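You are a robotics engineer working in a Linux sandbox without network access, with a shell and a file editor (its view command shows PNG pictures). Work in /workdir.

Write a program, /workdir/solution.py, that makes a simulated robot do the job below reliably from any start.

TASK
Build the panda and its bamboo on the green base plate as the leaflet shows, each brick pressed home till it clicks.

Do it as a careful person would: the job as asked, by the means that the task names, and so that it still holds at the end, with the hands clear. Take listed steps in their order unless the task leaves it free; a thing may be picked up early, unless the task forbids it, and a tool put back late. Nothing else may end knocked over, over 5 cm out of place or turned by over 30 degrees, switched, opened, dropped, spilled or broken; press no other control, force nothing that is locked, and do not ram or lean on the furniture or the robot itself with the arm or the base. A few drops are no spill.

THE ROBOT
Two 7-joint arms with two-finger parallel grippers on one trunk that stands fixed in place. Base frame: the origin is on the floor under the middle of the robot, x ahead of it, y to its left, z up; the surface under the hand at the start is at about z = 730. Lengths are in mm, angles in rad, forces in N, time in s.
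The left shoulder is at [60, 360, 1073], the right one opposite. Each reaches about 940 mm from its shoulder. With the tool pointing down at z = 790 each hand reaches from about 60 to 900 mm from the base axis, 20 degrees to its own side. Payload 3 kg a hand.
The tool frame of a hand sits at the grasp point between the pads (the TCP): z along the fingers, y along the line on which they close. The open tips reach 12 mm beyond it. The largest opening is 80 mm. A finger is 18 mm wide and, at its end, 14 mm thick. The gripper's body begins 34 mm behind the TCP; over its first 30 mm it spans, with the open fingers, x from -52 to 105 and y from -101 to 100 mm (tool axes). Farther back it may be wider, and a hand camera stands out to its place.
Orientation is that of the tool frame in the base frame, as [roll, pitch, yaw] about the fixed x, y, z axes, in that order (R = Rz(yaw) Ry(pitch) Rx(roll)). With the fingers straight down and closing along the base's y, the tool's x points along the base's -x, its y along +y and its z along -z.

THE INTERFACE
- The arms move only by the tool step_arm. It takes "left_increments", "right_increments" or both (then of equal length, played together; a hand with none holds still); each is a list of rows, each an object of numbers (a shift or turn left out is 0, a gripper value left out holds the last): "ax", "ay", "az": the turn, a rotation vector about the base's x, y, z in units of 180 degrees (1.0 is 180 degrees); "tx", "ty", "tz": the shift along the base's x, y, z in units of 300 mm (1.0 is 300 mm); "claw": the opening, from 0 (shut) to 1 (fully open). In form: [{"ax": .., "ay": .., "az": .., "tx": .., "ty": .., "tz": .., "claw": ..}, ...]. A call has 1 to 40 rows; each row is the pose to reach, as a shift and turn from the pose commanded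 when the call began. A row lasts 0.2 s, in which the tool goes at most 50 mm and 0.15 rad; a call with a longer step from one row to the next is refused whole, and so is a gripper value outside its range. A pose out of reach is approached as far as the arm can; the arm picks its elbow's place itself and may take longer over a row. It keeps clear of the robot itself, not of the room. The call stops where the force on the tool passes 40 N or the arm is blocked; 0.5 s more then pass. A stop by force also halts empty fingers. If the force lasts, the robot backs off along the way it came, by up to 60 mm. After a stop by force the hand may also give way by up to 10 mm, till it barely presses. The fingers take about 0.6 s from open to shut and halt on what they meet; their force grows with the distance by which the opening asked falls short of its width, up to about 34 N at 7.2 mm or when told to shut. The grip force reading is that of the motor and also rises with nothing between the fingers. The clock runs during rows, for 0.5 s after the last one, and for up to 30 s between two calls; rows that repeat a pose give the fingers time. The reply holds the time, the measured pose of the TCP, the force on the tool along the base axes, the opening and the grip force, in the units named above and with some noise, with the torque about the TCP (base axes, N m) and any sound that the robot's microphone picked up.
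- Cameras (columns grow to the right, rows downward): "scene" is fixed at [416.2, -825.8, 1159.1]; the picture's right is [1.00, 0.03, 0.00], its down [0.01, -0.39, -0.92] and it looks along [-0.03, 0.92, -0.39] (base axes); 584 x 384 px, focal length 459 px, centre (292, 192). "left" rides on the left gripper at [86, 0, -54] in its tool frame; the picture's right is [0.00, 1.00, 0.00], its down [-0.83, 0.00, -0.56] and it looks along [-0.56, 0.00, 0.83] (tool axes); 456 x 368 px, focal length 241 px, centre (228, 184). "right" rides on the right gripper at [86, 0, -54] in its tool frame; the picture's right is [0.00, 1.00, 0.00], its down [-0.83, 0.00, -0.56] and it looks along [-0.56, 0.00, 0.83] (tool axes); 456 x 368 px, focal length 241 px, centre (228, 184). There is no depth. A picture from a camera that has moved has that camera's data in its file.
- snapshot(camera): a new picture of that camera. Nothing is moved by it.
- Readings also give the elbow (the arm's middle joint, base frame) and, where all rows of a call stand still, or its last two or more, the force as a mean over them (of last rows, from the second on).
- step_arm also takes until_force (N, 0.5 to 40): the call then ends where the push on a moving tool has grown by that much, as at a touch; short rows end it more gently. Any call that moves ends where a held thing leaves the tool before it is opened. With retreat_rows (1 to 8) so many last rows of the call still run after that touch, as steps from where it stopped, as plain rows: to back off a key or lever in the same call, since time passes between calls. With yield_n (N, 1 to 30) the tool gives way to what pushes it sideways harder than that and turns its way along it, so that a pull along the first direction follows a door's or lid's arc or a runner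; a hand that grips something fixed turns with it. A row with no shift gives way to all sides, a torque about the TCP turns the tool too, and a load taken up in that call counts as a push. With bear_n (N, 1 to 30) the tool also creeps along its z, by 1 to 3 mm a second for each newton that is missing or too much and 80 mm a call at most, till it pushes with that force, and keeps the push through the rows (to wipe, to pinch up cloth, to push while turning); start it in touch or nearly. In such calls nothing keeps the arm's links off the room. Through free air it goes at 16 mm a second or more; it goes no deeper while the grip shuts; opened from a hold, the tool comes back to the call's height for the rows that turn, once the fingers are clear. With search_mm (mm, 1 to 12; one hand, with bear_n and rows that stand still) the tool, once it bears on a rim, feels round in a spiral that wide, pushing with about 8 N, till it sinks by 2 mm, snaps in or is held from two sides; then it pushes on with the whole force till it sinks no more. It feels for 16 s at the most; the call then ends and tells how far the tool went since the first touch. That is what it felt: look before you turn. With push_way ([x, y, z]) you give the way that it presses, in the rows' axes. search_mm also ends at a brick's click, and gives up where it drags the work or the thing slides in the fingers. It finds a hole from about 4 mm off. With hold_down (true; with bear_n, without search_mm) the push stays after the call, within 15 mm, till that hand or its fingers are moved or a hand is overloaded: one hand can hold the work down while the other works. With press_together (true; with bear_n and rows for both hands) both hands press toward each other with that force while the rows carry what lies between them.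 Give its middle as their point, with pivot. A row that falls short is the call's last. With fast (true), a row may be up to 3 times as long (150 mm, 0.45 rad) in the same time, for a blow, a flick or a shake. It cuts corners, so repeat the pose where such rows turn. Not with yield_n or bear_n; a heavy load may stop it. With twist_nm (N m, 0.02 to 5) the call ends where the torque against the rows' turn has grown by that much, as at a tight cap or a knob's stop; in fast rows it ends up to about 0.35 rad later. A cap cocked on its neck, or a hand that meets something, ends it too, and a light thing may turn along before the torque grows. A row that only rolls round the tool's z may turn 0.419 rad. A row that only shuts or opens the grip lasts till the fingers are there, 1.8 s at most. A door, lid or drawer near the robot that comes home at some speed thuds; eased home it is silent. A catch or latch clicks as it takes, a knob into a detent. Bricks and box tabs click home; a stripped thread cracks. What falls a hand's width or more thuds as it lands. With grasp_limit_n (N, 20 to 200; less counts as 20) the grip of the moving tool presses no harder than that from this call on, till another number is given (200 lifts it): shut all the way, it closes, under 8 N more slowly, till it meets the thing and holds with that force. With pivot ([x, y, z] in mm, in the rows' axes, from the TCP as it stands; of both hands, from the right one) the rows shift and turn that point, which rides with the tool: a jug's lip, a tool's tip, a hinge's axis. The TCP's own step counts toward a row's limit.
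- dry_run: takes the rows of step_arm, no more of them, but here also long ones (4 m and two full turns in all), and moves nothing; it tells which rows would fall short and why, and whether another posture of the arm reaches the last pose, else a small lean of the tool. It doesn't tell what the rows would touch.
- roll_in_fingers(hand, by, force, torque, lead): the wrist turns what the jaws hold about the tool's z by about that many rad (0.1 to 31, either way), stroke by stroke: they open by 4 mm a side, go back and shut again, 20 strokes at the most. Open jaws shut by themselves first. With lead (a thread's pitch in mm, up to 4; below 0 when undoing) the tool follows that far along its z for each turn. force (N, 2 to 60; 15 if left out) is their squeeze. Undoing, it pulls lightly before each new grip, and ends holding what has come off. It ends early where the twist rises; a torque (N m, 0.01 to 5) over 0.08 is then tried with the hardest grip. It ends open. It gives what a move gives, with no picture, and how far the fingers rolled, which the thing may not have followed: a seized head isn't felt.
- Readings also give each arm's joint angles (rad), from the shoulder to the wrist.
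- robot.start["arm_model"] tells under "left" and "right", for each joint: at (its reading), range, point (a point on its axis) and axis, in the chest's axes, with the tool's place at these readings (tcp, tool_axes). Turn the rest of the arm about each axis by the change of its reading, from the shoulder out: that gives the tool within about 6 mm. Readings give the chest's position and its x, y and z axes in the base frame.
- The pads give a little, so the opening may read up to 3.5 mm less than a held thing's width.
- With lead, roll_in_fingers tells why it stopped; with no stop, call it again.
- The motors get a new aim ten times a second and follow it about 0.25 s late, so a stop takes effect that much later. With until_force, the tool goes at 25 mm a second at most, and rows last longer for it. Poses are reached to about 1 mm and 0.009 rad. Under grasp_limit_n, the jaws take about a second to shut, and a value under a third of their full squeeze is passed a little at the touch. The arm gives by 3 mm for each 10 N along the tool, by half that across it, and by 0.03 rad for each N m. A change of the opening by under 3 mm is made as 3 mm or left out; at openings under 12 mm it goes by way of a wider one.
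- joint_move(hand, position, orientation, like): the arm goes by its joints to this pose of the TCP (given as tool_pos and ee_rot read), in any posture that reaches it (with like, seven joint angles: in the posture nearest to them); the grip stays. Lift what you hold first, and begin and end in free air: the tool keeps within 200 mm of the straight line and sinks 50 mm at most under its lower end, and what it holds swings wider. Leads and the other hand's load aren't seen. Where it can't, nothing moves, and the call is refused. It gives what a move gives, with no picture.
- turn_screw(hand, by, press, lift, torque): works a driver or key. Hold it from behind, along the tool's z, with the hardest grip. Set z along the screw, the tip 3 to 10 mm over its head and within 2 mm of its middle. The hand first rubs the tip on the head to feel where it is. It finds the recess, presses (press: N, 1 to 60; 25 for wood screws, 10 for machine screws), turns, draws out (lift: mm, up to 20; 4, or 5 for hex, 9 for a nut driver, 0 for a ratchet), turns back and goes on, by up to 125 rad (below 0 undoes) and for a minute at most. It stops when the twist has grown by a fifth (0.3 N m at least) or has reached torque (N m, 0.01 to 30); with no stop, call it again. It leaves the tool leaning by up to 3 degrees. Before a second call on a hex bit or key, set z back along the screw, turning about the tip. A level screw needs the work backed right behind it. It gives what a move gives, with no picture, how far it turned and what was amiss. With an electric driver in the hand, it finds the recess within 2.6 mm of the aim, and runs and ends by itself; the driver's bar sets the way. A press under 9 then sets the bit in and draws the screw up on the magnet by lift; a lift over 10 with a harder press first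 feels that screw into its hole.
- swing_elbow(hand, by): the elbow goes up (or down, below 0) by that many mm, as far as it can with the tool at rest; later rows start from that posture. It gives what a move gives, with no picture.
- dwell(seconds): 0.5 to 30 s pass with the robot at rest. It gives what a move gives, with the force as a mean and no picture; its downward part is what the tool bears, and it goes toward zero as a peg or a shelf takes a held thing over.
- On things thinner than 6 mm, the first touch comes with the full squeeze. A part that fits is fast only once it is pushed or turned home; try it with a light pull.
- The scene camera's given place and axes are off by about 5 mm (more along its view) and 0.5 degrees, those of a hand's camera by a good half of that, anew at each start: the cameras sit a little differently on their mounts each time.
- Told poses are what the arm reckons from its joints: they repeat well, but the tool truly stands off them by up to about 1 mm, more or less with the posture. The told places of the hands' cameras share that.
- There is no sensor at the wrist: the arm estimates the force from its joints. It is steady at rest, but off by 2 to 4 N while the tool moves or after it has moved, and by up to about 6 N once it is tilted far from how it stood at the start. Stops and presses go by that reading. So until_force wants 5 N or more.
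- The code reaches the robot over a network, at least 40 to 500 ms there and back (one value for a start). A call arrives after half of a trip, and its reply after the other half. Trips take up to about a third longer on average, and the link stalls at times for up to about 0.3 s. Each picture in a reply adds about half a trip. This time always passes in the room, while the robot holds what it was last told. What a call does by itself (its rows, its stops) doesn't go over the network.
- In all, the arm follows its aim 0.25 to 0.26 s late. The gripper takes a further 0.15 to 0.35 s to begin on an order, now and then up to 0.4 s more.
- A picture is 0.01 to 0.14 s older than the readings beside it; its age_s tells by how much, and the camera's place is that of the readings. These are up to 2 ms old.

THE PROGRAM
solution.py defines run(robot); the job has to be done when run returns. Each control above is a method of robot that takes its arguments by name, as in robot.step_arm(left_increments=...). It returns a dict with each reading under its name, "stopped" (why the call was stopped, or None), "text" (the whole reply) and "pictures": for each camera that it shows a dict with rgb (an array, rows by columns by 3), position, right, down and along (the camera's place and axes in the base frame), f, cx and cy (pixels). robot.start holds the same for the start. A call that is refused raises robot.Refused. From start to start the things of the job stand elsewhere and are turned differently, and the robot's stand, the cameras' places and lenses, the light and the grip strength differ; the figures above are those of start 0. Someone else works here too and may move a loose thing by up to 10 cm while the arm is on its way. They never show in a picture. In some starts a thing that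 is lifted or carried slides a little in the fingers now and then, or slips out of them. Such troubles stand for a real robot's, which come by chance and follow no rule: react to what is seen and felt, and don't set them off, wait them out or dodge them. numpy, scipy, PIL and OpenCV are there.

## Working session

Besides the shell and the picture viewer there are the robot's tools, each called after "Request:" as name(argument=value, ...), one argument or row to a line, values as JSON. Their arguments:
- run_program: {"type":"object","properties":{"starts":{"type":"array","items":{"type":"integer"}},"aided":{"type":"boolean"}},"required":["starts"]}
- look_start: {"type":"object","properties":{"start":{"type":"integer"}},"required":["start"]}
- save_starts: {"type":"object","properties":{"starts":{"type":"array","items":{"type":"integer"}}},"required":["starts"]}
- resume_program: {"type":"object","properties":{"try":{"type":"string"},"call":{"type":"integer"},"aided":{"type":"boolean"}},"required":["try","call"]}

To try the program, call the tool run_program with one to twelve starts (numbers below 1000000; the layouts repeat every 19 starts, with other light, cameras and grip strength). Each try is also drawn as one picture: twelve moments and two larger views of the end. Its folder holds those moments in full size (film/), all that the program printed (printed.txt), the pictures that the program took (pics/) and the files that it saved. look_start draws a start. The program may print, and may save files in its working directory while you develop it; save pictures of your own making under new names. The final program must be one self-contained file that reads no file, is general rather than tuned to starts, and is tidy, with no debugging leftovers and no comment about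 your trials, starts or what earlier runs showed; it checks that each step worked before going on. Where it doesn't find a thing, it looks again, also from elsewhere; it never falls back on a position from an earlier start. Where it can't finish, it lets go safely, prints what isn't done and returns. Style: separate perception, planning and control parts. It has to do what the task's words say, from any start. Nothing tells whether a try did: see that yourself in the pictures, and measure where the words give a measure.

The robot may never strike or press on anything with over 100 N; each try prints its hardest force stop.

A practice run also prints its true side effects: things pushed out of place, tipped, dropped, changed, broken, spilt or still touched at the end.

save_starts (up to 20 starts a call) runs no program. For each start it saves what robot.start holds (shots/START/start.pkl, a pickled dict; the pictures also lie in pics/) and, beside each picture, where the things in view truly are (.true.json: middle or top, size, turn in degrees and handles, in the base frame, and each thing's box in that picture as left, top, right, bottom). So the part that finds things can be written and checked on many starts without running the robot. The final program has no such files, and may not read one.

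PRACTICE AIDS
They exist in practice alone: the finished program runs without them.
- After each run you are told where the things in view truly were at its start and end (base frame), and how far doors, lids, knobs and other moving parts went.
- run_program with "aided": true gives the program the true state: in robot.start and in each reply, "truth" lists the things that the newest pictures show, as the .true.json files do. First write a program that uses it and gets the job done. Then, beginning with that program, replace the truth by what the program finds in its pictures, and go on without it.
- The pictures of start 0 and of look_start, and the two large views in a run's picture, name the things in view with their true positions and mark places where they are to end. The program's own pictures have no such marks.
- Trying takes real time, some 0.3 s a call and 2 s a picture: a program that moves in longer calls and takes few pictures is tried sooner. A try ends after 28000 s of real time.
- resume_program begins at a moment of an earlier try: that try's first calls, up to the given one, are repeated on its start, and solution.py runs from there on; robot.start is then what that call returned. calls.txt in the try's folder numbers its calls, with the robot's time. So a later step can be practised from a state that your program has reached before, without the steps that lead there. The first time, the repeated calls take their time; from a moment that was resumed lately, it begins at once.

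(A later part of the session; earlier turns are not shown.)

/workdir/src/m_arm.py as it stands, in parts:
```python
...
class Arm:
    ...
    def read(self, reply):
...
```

View /workdir/runs/034_start71/film.png

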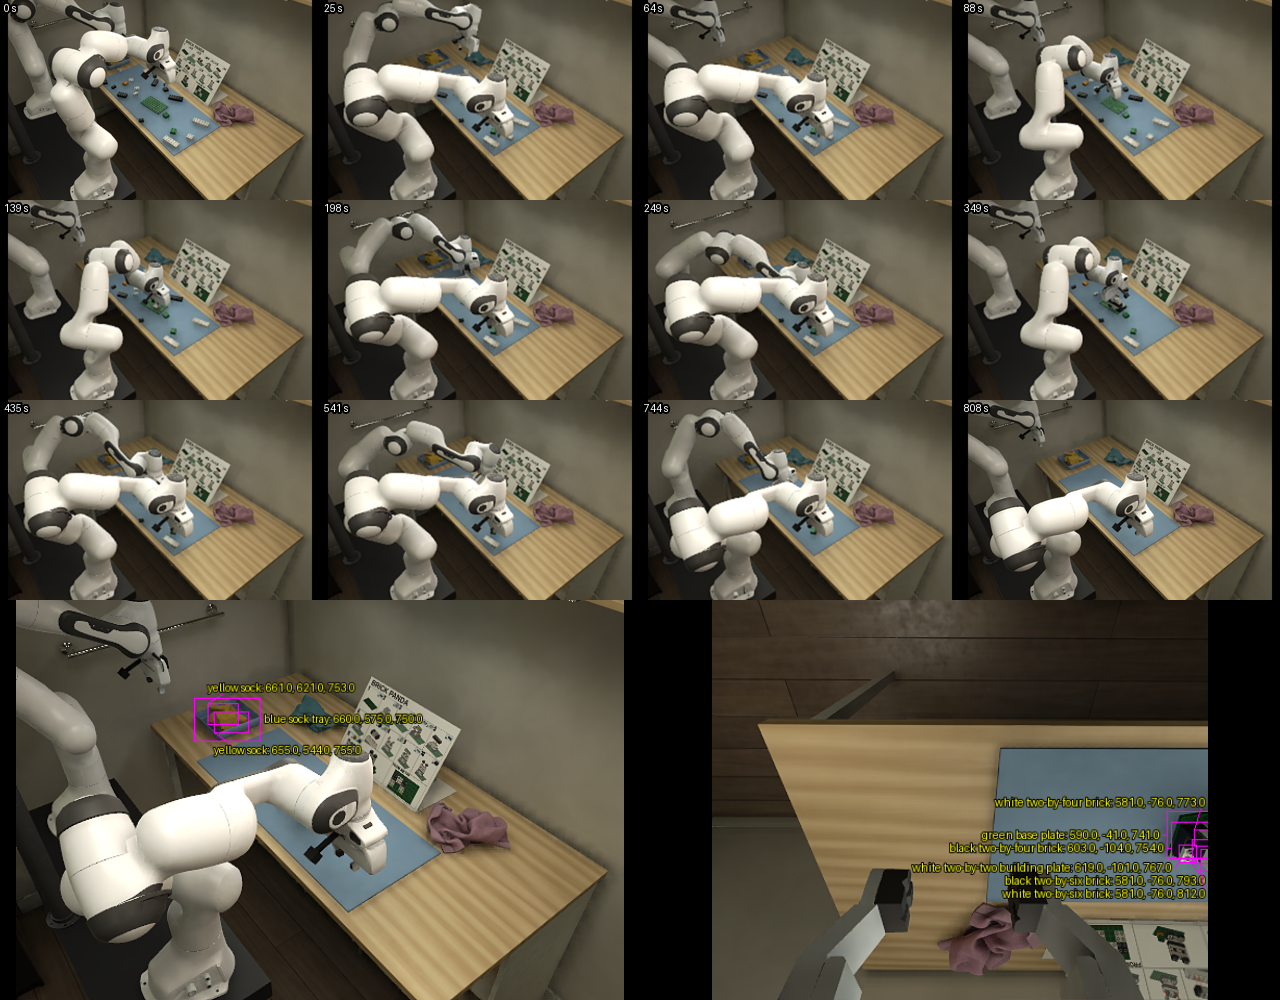

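```bash
cd /workdir && awk '/== seat 13/,/== seat 14/' runs/034_start67/log.txt | grep -v unreachable | sed 's/  */ /g' | cut -c1-210
```

```text
 581.0 == seat 13 white 2x6 brick cpu 56 18:52:28 call 341
 585.6 move right white 2x6 brick RELOCATE [ 721.9 -492. 761.3] w 32.0 lean 21 up [0. 0. 1.]
 589.2 #64 identify white 2x6 brick -> [ 722.4 -491.1 736. ] [-1. -0.8 -0.4 0.1 -0.4 18.9]
 593.0 feel 7 free left [0. 0.5 0.2] F [-1.3 -1. -1.3] w 53.1
 594.8 fingers 0 30.8
 594.8 laying [0. 0. 1.] True lean 21 [-0. -0. 10.]
 603.0 feel 5 touch left [-0.3 -0.1 4.7] F [ 0.4 0.3 -0.6] w 30.7
 604.3 fingers 39.7 39.8
 605.3 move right white 2x6 brick direct [477.6 13.8 755.7] w 32.0 lean 0 up [0. 0. 1.]
 607.6 #65 identify white 2x6 brick -> [481.1 10.8 736.3] [ 3.5 -3. 0.1 -0.2 -0.2 -10.1]
 610.9 feel 7 free left [ 0.6 -0.2 -0.2] F [ 0.8 -1. -0.9] w 42.7
 612.8 fingers 0 30.8
 615.8 #66 held 0.62 [-0.6 0.3 -1.2 1.4 0.1 -4.8]
 615.8 #66 build 0.59 [ 0.3 0.3 0.3 -1.2 0.3 9.6]
 618.1 feel 7 free left [ 0. 0.6 -0.6] F [ 0.1 -1.2 -0.6] w 30.8 rel [-0.5 -0.5 8.4] [ 0.2 -5. -6.9]
 619.0 lower_onto [-0.7 -1.5 -1.2] rel [-0.6 -0.5 8.4] [ 0.2 -5. 2.1]
 622.2 feel 27.0 touch left [ 2.8 2. 13.6] F [ 0.7 -0.4 -0.4] w 30.8 rel [-0.2 -0.5 2.4] [ 1.2 -5. 4.1]
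 623.8 feel 35 free left [2.2 1.6 7.7] F [-3.6 -3.4 23.6] w 30.8 rel [-0.9 -0.7 1.8] [-3.8 21.2 7.2]
 624.7 feel 35 free left [2.3 1.5 7.3] F [-1.6 -2.8 19.8] w 30.8 rel [-0.8 -0.9 0.8] [21.2 -8. 5.1]
 625.9 HEARD pop
 625.9 text ['heard: pop']
 625.9 press_held [0.2 1.7 0.9] rel [-0.9 -0.6 0.9] [21.2 -8. 7.1]
 625.9 #67 held 0.68 [-0.4 0.1 0.2 0.1 -0.1 0.7]
 628.3 fingers 39.8 39.8
 633.9 feel 5 touch left [-0.4 0.1 6.5] F [ 0. -1.3 -2.2] w 0.0
 635.4 HEARD pop
 635.4 text ['heard: pop']
 637.9 HEARD click
 637.9 STOP stopped in row 9 (right hand): the force on the tool passed its limit at 40 N (the readings are from after the stop); the commanded pose is now the measured one
 637.9 bear [-3.1 -0.7 6.5]
 639.5 knead 30.0 h 0.5 [-0.2 -0.6 0. ] lean 0
 642.8 feel 5 touch left [-0.4 -0.2 5.4] F [ 0.5 -1.8 -1.4] w 0.0
 647.9 bear [-0.1 -0.8 32.3]
 649.5 knead 30.0 h 0.2 [-0. -0.5 0. ] lean 0
 652.9 feel 5 touch left [ 0.2 -0.6 5. ] F [-0.9 -0.3 -2.2] w 0.0
 658.0 bear [-2.9 -3.3 31.3]
 659.5 knead 30.0 h 0.0 [0.2 0.2 0. ] lean 0
 659.5 tipheight 0.0 13 0 owed 2
 663.0 #68 build 0.62 [ 1.2 0.3 0.2 -0.3 0. 6.7]
 663.0 #68 LEAN [ 0. -0.]
 668.9 feel 5 touch left [-0.1 0.1 5.2] F [ 1.5 -0.9 -1. ] w 0.0
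 674.0 bear [-1.5 -2.4 30.6]
 675.5 knead 30.0 h 0.1 [-0.7 -0.6 0. ] lean 0
 678.8 feel 5 touch left [-0.4 -0.3 5. ] F [-0.4 -0.5 -0.7] w 0.0
 683.9 bear [ 0.4 0.4 31. ]
 685.4 knead 30.0 h -0.2 [ 0. -0.7 0. ] lean 0
 688.6 feel 5 touch left [ 1. -0.6 5.1] F [ 0.9 -1.5 -0.7] w 0.0
 693.7 bear [-1.3 -3.4 30.3]
 695.2 knead 30.0 h -0.1 [-0.8 0.2 0. ] lean 0
 695.2 tipheight -0.1 13 0 owed 2
 695.2 == seat 14 black 2x2 brick cpu 62 18:55:50 call 403
```

```bash
cd /workdir; cp -r src /tmp/src_034; cat > unused.py <<'E'
import ast,re,glob,collections
s='\n\n\n'.join(open(f).read().strip('\n') for f in sorted(glob.glob('/workdir/src/[a-y]_*.py')))
t=ast.parse(s); defs=[]; uses=collections.Counter()
for n in ast.walk(t):
    if isinstance(n,(ast.FunctionDef,ast.ClassDef)): defs.append(n.name)
    elif isinstance(n,(ast.Import,ast.ImportFrom)): defs+=[a.asname or a.name for a in n.names]
    elif isinstance(n,ast.Name):
        if isinstance(n.ctx,ast.Store): defs.append(n.id)
        else: uses[n.id]+=1
    elif isinstance(n,ast.Attribute):
        if isinstance(n.ctx,ast.Store): defs.append(n.attr)
        else: uses[n.attr]+=1
print('unused',sorted({d for d in defs if not uses[d]}))
for f in ast.walk(t):
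    if isinstance(f,ast.FunctionDef):
        loads={n.id for n in ast.walk(f) if isinstance(n,ast.Name) and isinstance(n.ctx,ast.Load)}
        stores={n.id for n in ast.walk(f) if isinstance(n,ast.Name) and isinstance(n.ctx,ast.Store)}|{a.arg for a in f.args.args}
        if stores-loads-{'_','self'}: print(f.name,stores-loads-{'_','self'})
print('longest',max(map(len,s.split('\n'))),'over130',sum(len(l)>130 for l in s.split('\n')),'lines',s.count('\n'))
E
python3 unused.py; cat src/b_edges.py
```

```text
unused ['_', 'owner', 'run']
longest 137 over130 11 lines 2428
# ======================================================================================
# Perception: pictures and edge models
# ======================================================================================

BLACK_INSET = 0.22          # in a picture, the light round a black brick eats this far into it


class View:
    """A picture with the poses of its hand and its camera (x right, y down, z along the view)."""

    def __init__(self, picture, tool, mount):
        self.rgb = np.asarray(picture["rgb"])[..., :3]
        self.tool, self.camera = tool, tool @ mount
        self.focal = picture["f"]
        self.centre = np.array([picture["cx"], picture["cy"]]) - 0.5
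        self.hidden = np.zeros(self.rgb.shape[:2], np.uint8)
        self.smooth = cv2.GaussianBlur(self.rgb.astype(np.float32), (0, 0), 0.6)
        self.slope_x = cv2.Scharr(self.smooth, cv2.CV_32F, 1, 0, scale=1 / 32)
        self.slope_y = cv2.Scharr(self.smooth, cv2.CV_32F, 0, 1, scale=1 / 32)
        self.grain = max(0.4, float(np.percentile(np.linalg.norm(self.slope_x, axis=2), 40)))

    @property
    def eye(self):
        return self.camera[:3, 3]

    def project(self, points):
        local = (points - self.eye) @ self.camera[:3, :3]
        return local[..., :2] / np.maximum(local[..., 2:], 1.0) * self.focal + self.centre

    def on_level(self, pixels, z):
        """Where the rays through these pixels meet the level z."""
        flat = (np.asarray(pixels, float) - self.centre) / self.focal
        rays = np.concatenate([flat, np.ones(flat.shape[:-1] + (1,))], -1) @ self.camera[:3, :3].T
        return self.eye + rays * (z - self.eye[2]) / np.minimum(rays[..., 2:], -1e-3)

    def outline(self, corners, grow=0):
        """Mask of the convex body with these corners."""
        mask = np.zeros_like(self.hidden)
        hull = cv2.convexHull(np.round(self.project(corners) * 16).astype(np.int32))
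        cv2.fillConvexPoly(mask, hull, 1, shift=4)
        return cv2.dilate(mask, np.ones((2 * grow + 1,) * 2, np.uint8)) if grow else mask

    def shows(self, pixels, hidden=None, margin=3):
        rows, columns = self.hidden.shape
        x, y = np.round(pixels).astype(int).T
        inside = (x >= margin) & (x < columns - margin) & (y >= margin) & (y < rows - margin)
        mask = self.hidden if hidden is None else hidden
        return inside & (mask[y.clip(0, rows - 1), x.clip(0, columns - 1)] == 0)

    def sample(self, image, pixels):
        return cv2.remap(image, pixels.astype(np.float32), None, cv2.INTER_CUBIC, borderMode=cv2.BORDER_REPLICATE)

    def edge_profiles(self, pixels, normals, offsets, glint):
        """The strength of the edge along each normal at the offsets, and of what runs across it.

        With glint (pixels), a thin bright line counts as one edge at its middle, not as two beside it.
        """
        taps = pixels[:, None] + normals[:, None] * offsets[None, :, None]
        slope_x, slope_y = self.sample(self.slope_x, taps), self.sample(self.slope_y, taps)
        nx, ny = normals[:, 0, None, None], normals[:, 1, None, None]
        slope = slope_x * nx + slope_y * ny
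        bend = np.gradient(slope, offsets[1] - offsets[0], axis=1) * np.float32(glint)[:, None, None]
        return np.sqrt((slope ** 2 + bend ** 2).sum(2)), np.linalg.norm(slope_y * nx - slope_x * ny, axis=2)

    @cached_property
    def edge_field(self):
        """Thinned edges as vectors of twice their normal's angle, so that both polarities count alike."""
        xx, yy = (self.slope_x ** 2).sum(2), (self.slope_y ** 2).sum(2)
        xy = 2 * (self.slope_x * self.slope_y).sum(2)
        power = np.hypot(xx - yy, xy) + 1e-6
        angle = 0.5 * np.arctan2(xy, xx - yy)
        normal = np.dstack([np.cos(angle), np.sin(angle)])
        grid = np.dstack(np.meshgrid(np.arange(xx.shape[1]), np.arange(xx.shape[0])))
        ridge = (power >= self.sample(power, grid + normal)) & (power >= self.sample(power, grid - normal))
        weight = ridge / (power + (5 * self.grain) ** 2)
        return 2.2 * cv2.GaussianBlur(np.dstack([(xx - yy) * weight, xy * weight]).astype(np.float32), (0, 0), 0.9)


class EdgeModel:
    """Points along the edges of a body of blocks, with their tangents."""

    def __init__(self, blocks, spacing=1.5):
        self.blocks = blocks
        half = np.array([(b.columns * PITCH / 2, b.rows * PITCH / 2, 0) for b in blocks])
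        middle = np.array([(b.x, b.y, b.z) for b in blocks])
        inset = np.array([[BLACK_INSET * (b.colour == "black")] for b in blocks]) + (PLAY, PLAY, 0)
        self.low = middle - half + inset
        self.high = middle + half - inset + [(0, 0, b.height) for b in blocks]
        studs = np.array([(b.x + (i - (b.columns - 1) / 2) * PITCH, b.y + (j - (b.rows - 1) / 2) * PITCH, b.z + b.height)
                          for b in blocks for i in range(b.columns) for j in range(b.rows)])
        self.studs = studs[self._block_at(studs + (0, 0, 1)) < 0]
        parts = [*self._box_edges(spacing), *self._stud_edges(spacing)]
        self.points = np.concatenate([p[0] for p in parts])
        self.tangents = np.concatenate([np.broadcast_to(p[1], p[0].shape) for p in parts])
        self.group = np.concatenate([np.full(len(p[0]), p[2]) for p in parts])
        self.owner = np.concatenate([np.broadcast_to(p[3], len(p[0])) for p in parts])
        self.weight = np.where(self.group == self.BOX, 1.0, 0.5)
        self.glint = np.where(self.group == self.BOX, 1.1, 0.0)

    BOX, RIM, BORE, FOOT = range(4)

    def _block_at(self, points):
        inside = ((points[:, None] > self.low) & (points[:, None] < self.high)).all(2)
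        return np.where(inside.any(1), inside.argmax(1), -1)

    def _box_edges(self, spacing):
        """All box edges but for the seams between flush blocks of one colour."""
        colours = np.array([b.colour for b in self.blocks] + [""])
        for index, (low, high) in enumerate(zip(self.low, self.high)):
            for axis, sides in product(range(3), product((0, 1), repeat=2)):
                length = high[axis] - low[axis]
                count = max(2, round((length - 2) / spacing))
                points = np.zeros((count, 3))
                points[:, axis] = low[axis] + 1 + (length - 2) * (np.arange(count) + 0.5) / count
                outward = []
                for other, side in zip([a for a in range(3) if a != axis], sides):
                    points[:, other] = (low, high)[side][other]
                    outward.append(np.eye(3)[other] * (2 * side - 1))
                first, second, diagonal = (colours[self._block_at(points + a * outward[0] + b * outward[1])]
                                           for a, b in ((1, -1), (-1, 1), (1, 1)))
                own = colours[index]
                seam = ((first == own) & (second == "") | (second == own) & (first == "")) & (diagonal == "")
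                buried = (first != "") & (second != "")
                yield points[~seam & ~buried], np.eye(3)[axis], self.BOX, index

    def _stud_edges(self, spacing):
        owners = self._block_at(self.studs - (0, 0, 1))
        for radius, z, group in ((STUD_RADIUS, STUD_HEIGHT, self.RIM), (BORE_RADIUS, STUD_HEIGHT, self.BORE),
                                 (STUD_RADIUS, 0.0, self.FOOT)):
            count = 2 * max(3, round(np.pi * radius / spacing / 1.3))
            angle = 2 * np.pi * (np.arange(count) + 0.5) / count
            ring = np.stack([radius * np.cos(angle), radius * np.sin(angle), np.full(count, z)], 1)
            tangent = np.stack([-np.sin(angle), np.cos(angle), np.zeros(count)], 1)
            yield ((self.studs[:, None] + ring).reshape(-1, 3), np.tile(tangent, (len(self.studs), 1)),
                   group, np.repeat(owners, count))

    def unobstructed(self, eye):
        """Which points the body itself leaves open to an eye at this place of its own frame."""
        rays = eye - self.points
        rays = np.where(np.abs(rays) < 1e-6, 1e-6, rays)
        near = (self.low + 0.03 - self.points[:, None]) / rays[:, None]
        far = (self.high - 0.03 - self.points[:, None]) / rays[:, None]
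        enter, leave = np.minimum(near, far).max(2), np.maximum(near, far).min(2)
        clear = ~((enter < leave) & (leave > 0)).any(1)
        index = np.flatnonzero(clear)
        points, rays = self.points[index], rays[index]
        foot = (self.studs[:, 2] - points[:, 2:]) / rays[:, 2:]
        top = foot + (STUD_HEIGHT - 0.05) / rays[:, 2:]
        first, last = np.maximum(np.minimum(foot, top), 0), np.maximum(foot, top)
        dx, dy = self.studs[:, 0] - points[:, :1], self.studs[:, 1] - points[:, 1:2]
        closest = (dx * rays[:, :1] + dy * rays[:, 1:2]) / (rays[:, :1] ** 2 + rays[:, 1:2] ** 2)
        closest = np.minimum(np.maximum(closest, first), last)
        gap = np.hypot(dx - closest * rays[:, :1], dy - closest * rays[:, 1:2])
        clear[index] = ~((last > 0) & (gap < STUD_RADIUS - 0.05)).any(1)
        return clear

    def corners(self, index=0):
        """Corners of a hull round one block and its studs."""
        low, high = self.low[index], self.high[index]
        inset = np.array([1, 1, 0]) * (PITCH / 2 - STUD_RADIUS)
        return np.r_[box_corners(low, high), box_corners(low + inset, high - inset + (0, 0, STUD_HEIGHT))]

    def seen(self, view, placed, hidden=None):
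        """Indices of the points that the view shows of the body at this pose."""
        index = np.flatnonzero(self.unobstructed(apply(inverse(placed), view.eye)))
        points = apply(placed, self.points[index])
        ahead = (points - view.eye) @ view.camera[:3, 2] > 15
        return index[ahead & view.shows(view.project(points), hidden)]

    def image_edges(self, view, placed, index):
        """Base-frame places, pixels and image normals of some of the points."""
        points = apply(placed, self.points[index])
        pixels = view.project(points)
        way = view.project(points + 0.1 * self.tangents[index] @ placed[:3, :3].T) - pixels
        way /= np.maximum(np.linalg.norm(way, axis=1, keepdims=True), 1e-9)
        return points, pixels, np.stack([-way[:, 1], way[:, 0]], 1)


@lru_cache(maxsize=None)
def edge_model(blocks, spacing=1.5):
    return EdgeModel(blocks, spacing)


def nearest_edges(view, pixels, normals, glint, reach):
    """For each pixel the offset along its normal to the likeliest edge, and how distinct that is (0 to 1)."""
    step = 0.5
    count = int(np.ceil((reach * 2 + 1) / step))
    offsets = np.arange(-count, count + 1) * step
    along, across = view.edge_profiles(pixels, normals, offsets, glint)
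    before, peak, after = along[:, :-2], along[:, 1:-1], along[:, 2:]
    is_peak = (peak >= before) & (peak > after)
    place = offsets[1:-1] + step * 0.5 * (before - after) / np.minimum(before - 2 * peak + after, -1e-6)
    place = np.where(is_peak, place, 0.0)
    distinct = peak ** 2 / (peak ** 2 + 4 * across[:, 1:-1] ** 2 + (4 * view.grain) ** 2) * is_peak
    best = (distinct * peak ** 0.3 * np.exp(-0.5 * (place / reach) ** 2)).argmax(1)
    rows = np.arange(len(pixels))
    return place[rows, best], distinct[rows, best]


Fit = namedtuple("Fit", "pose support information count")


def fit_pose(model, views, guess, spread, reaches=(2.5, 1.8, 1.2, 0.9, 0.7, 0.7), prior=None, hidden=None):
    """Draws the model's edges onto those of the views.

    spread holds the standard deviations of the pose about prior (the guess, if left out), or is its
    information matrix. The fit's support is the share of the model's points that found an edge.
    """
    prior = guess if prior is None else prior
    spread = np.asarray(spread, float)
    firmness = spread if spread.ndim == 2 else np.diag(spread ** -2.0)
    placed, support, information, count = guess, 0.0, firmness, 0
    for round_, reach in enumerate(reaches):
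        if round_ % 3 == 0:
            shown = [(view, model.seen(view, placed, hidden)) for view in views]
            shown = [(view, index) for view, index in shown if len(index)]
            count = sum(len(index) for _, index in shown)
            if count < 12:
                return Fit(guess, 0.0, firmness, count)
        slopes, offsets, weights = [], [], []
        for view, index in shown:
            points, pixels, normals = model.image_edges(view, placed, index)
            offset, distinct = nearest_edges(view, pixels, normals, model.glint[index], reach)
            depth = (points - view.eye) @ view.camera[:3, 2]
            inward = -(normals * (pixels - view.centre)).sum(1) / view.focal
            pull = np.c_[normals, inward] @ view.camera[:3, :3].T * (view.focal / depth)[:, None]
            slopes.append(np.c_[pull, np.cross(points - placed[:3, 3], pull)])
            offsets.append(offset)
            weights.append(distinct * model.weight[index])
        slopes, offsets, weights = map(np.concatenate, (slopes, offsets, weights))
        away = difference(placed, prior)
        step = np.zeros(6)
        for _ in range(4):
            miss = offsets - slopes @ step
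            weight = weights / (1 + (miss / (0.6 * reach)) ** 2) ** 2
            information = slopes.T @ (slopes * weight[:, None]) + firmness
            step = np.linalg.solve(information, slopes.T @ (weight * offsets) - firmness @ away)
        placed = nudged(placed, step)
        support = float((weights * np.exp(-0.5 * ((offsets - slopes @ step) / 0.7) ** 2)).sum()
                        / sum(model.weight[index].sum() for _, index in shown))
    return Fit(placed, support, information, count)


def doubled(normals, weights):
    """Normals as the edge field holds them, with weights that add up to 1."""
    x, y = normals.T
    return np.stack([x * x - y * y, 2 * x * y], 1) * (weights / weights.sum())[:, None]


def best_match(view, model, placed, sweeps, pivot, hidden=None):
    """Of the poses round placed, the one whose edges lie best on the view's.

    Each sweep holds a step (shift and turn about the pivot) and how many of them to go to either side.
    """
    index = model.seen(view, placed, hidden)
    if len(index) < 12:
        return placed
    index = index[::1 + len(index) // 400]
    points, _, normals = model.image_edges(view, placed, index)
    counts = np.array(list(product(*(range(-count, count + 1) for _, count in sweeps))))
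    steps = counts @ np.array([step for step, _ in sweeps])
    moved = (points - pivot) @ turn(steps[:, 3:]).transpose(0, 2, 1) + pivot + steps[:, None, :3]
    field = cv2.remap(cv2.GaussianBlur(view.edge_field, (0, 0), 0.9), view.project(moved).astype(np.float32), None,
                      cv2.INTER_LINEAR)
    step = steps[(field * doubled(normals, model.weight[index])).sum((1, 2)).argmax()]
    return nudged(pose(pivot), step) @ pose(-pivot) @ placed


def match_scores(view, model, placed, radius, region=None, hidden=None):
    """How well the body's picture matches the view at each shift of up to radius pixels.

    With a region (a map of the body's colour), its outline also has to enclose that colour.
    """
    index = model.seen(view, placed, hidden)
    if len(index) < 12:
        return np.zeros((2 * radius + 1,) * 2)
    _, pixels, normals = model.image_edges(view, placed, index)
    low = np.floor(pixels.min(0)).astype(int) - 5
    size = np.ceil(pixels.max(0)).astype(int) + 6 - low
    template = np.zeros((size[1], size[0], 2), np.float32)
    np.add.at(template, tuple((np.round(pixels).astype(int) - low).T[::-1]), doubled(normals, model.weight[index]))
    scores = cv2.matchTemplate(window(view.edge_field, low - radius, size + 2 * radius), template, cv2.TM_CCORR)
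    if region is not None:
        inside, ring = inside_and_ring(window(view.outline(apply(placed, model.corners())), low, size))
        template = (inside / max(inside.sum(), 1) - ring / max(ring.sum(), 1)).astype(np.float32)
        scores = scores + cv2.matchTemplate(window(region, low - radius, size + 2 * radius), template, cv2.TM_CCORR)
    return scores


def window(image, low, size):
    """A cut of the image, filled up with zeros beyond its border."""
    shift = np.float32([[1, 0, -low[0]], [0, 1, -low[1]]])
    return cv2.warpAffine(image, shift, (int(size[0]), int(size[1])), flags=cv2.INTER_NEAREST)


def disc(radius):
    return cv2.getStructuringElement(cv2.MORPH_ELLIPSE, (2 * radius + 1,) * 2)


def inside_and_ring(outline):
    """The inner part of a mask, and a band a little outside it."""
    return cv2.erode(outline, disc(1)) > 0, cv2.dilate(outline, disc(4)) > cv2.dilate(outline, disc(1))


def slide_to_match(view, model, placed, radius, region=None, hidden=None, anchor=None):
    """The best score within radius pixels, and the pose slid there at its own height."""
    scores = match_scores(view, model, placed, radius, region, hidden)
    row, column = np.unravel_index(scores.argmax(), scores.shape)
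    anchor = apply(placed, (0, 0, model.high[0, 2])) if anchor is None else anchor
    there = view.on_level(view.project(anchor) + (column - radius, row - radius), anchor[2])
    return float(scores[row, column]), nudged(placed, np.r_[there - anchor, 0, 0, 0])
```

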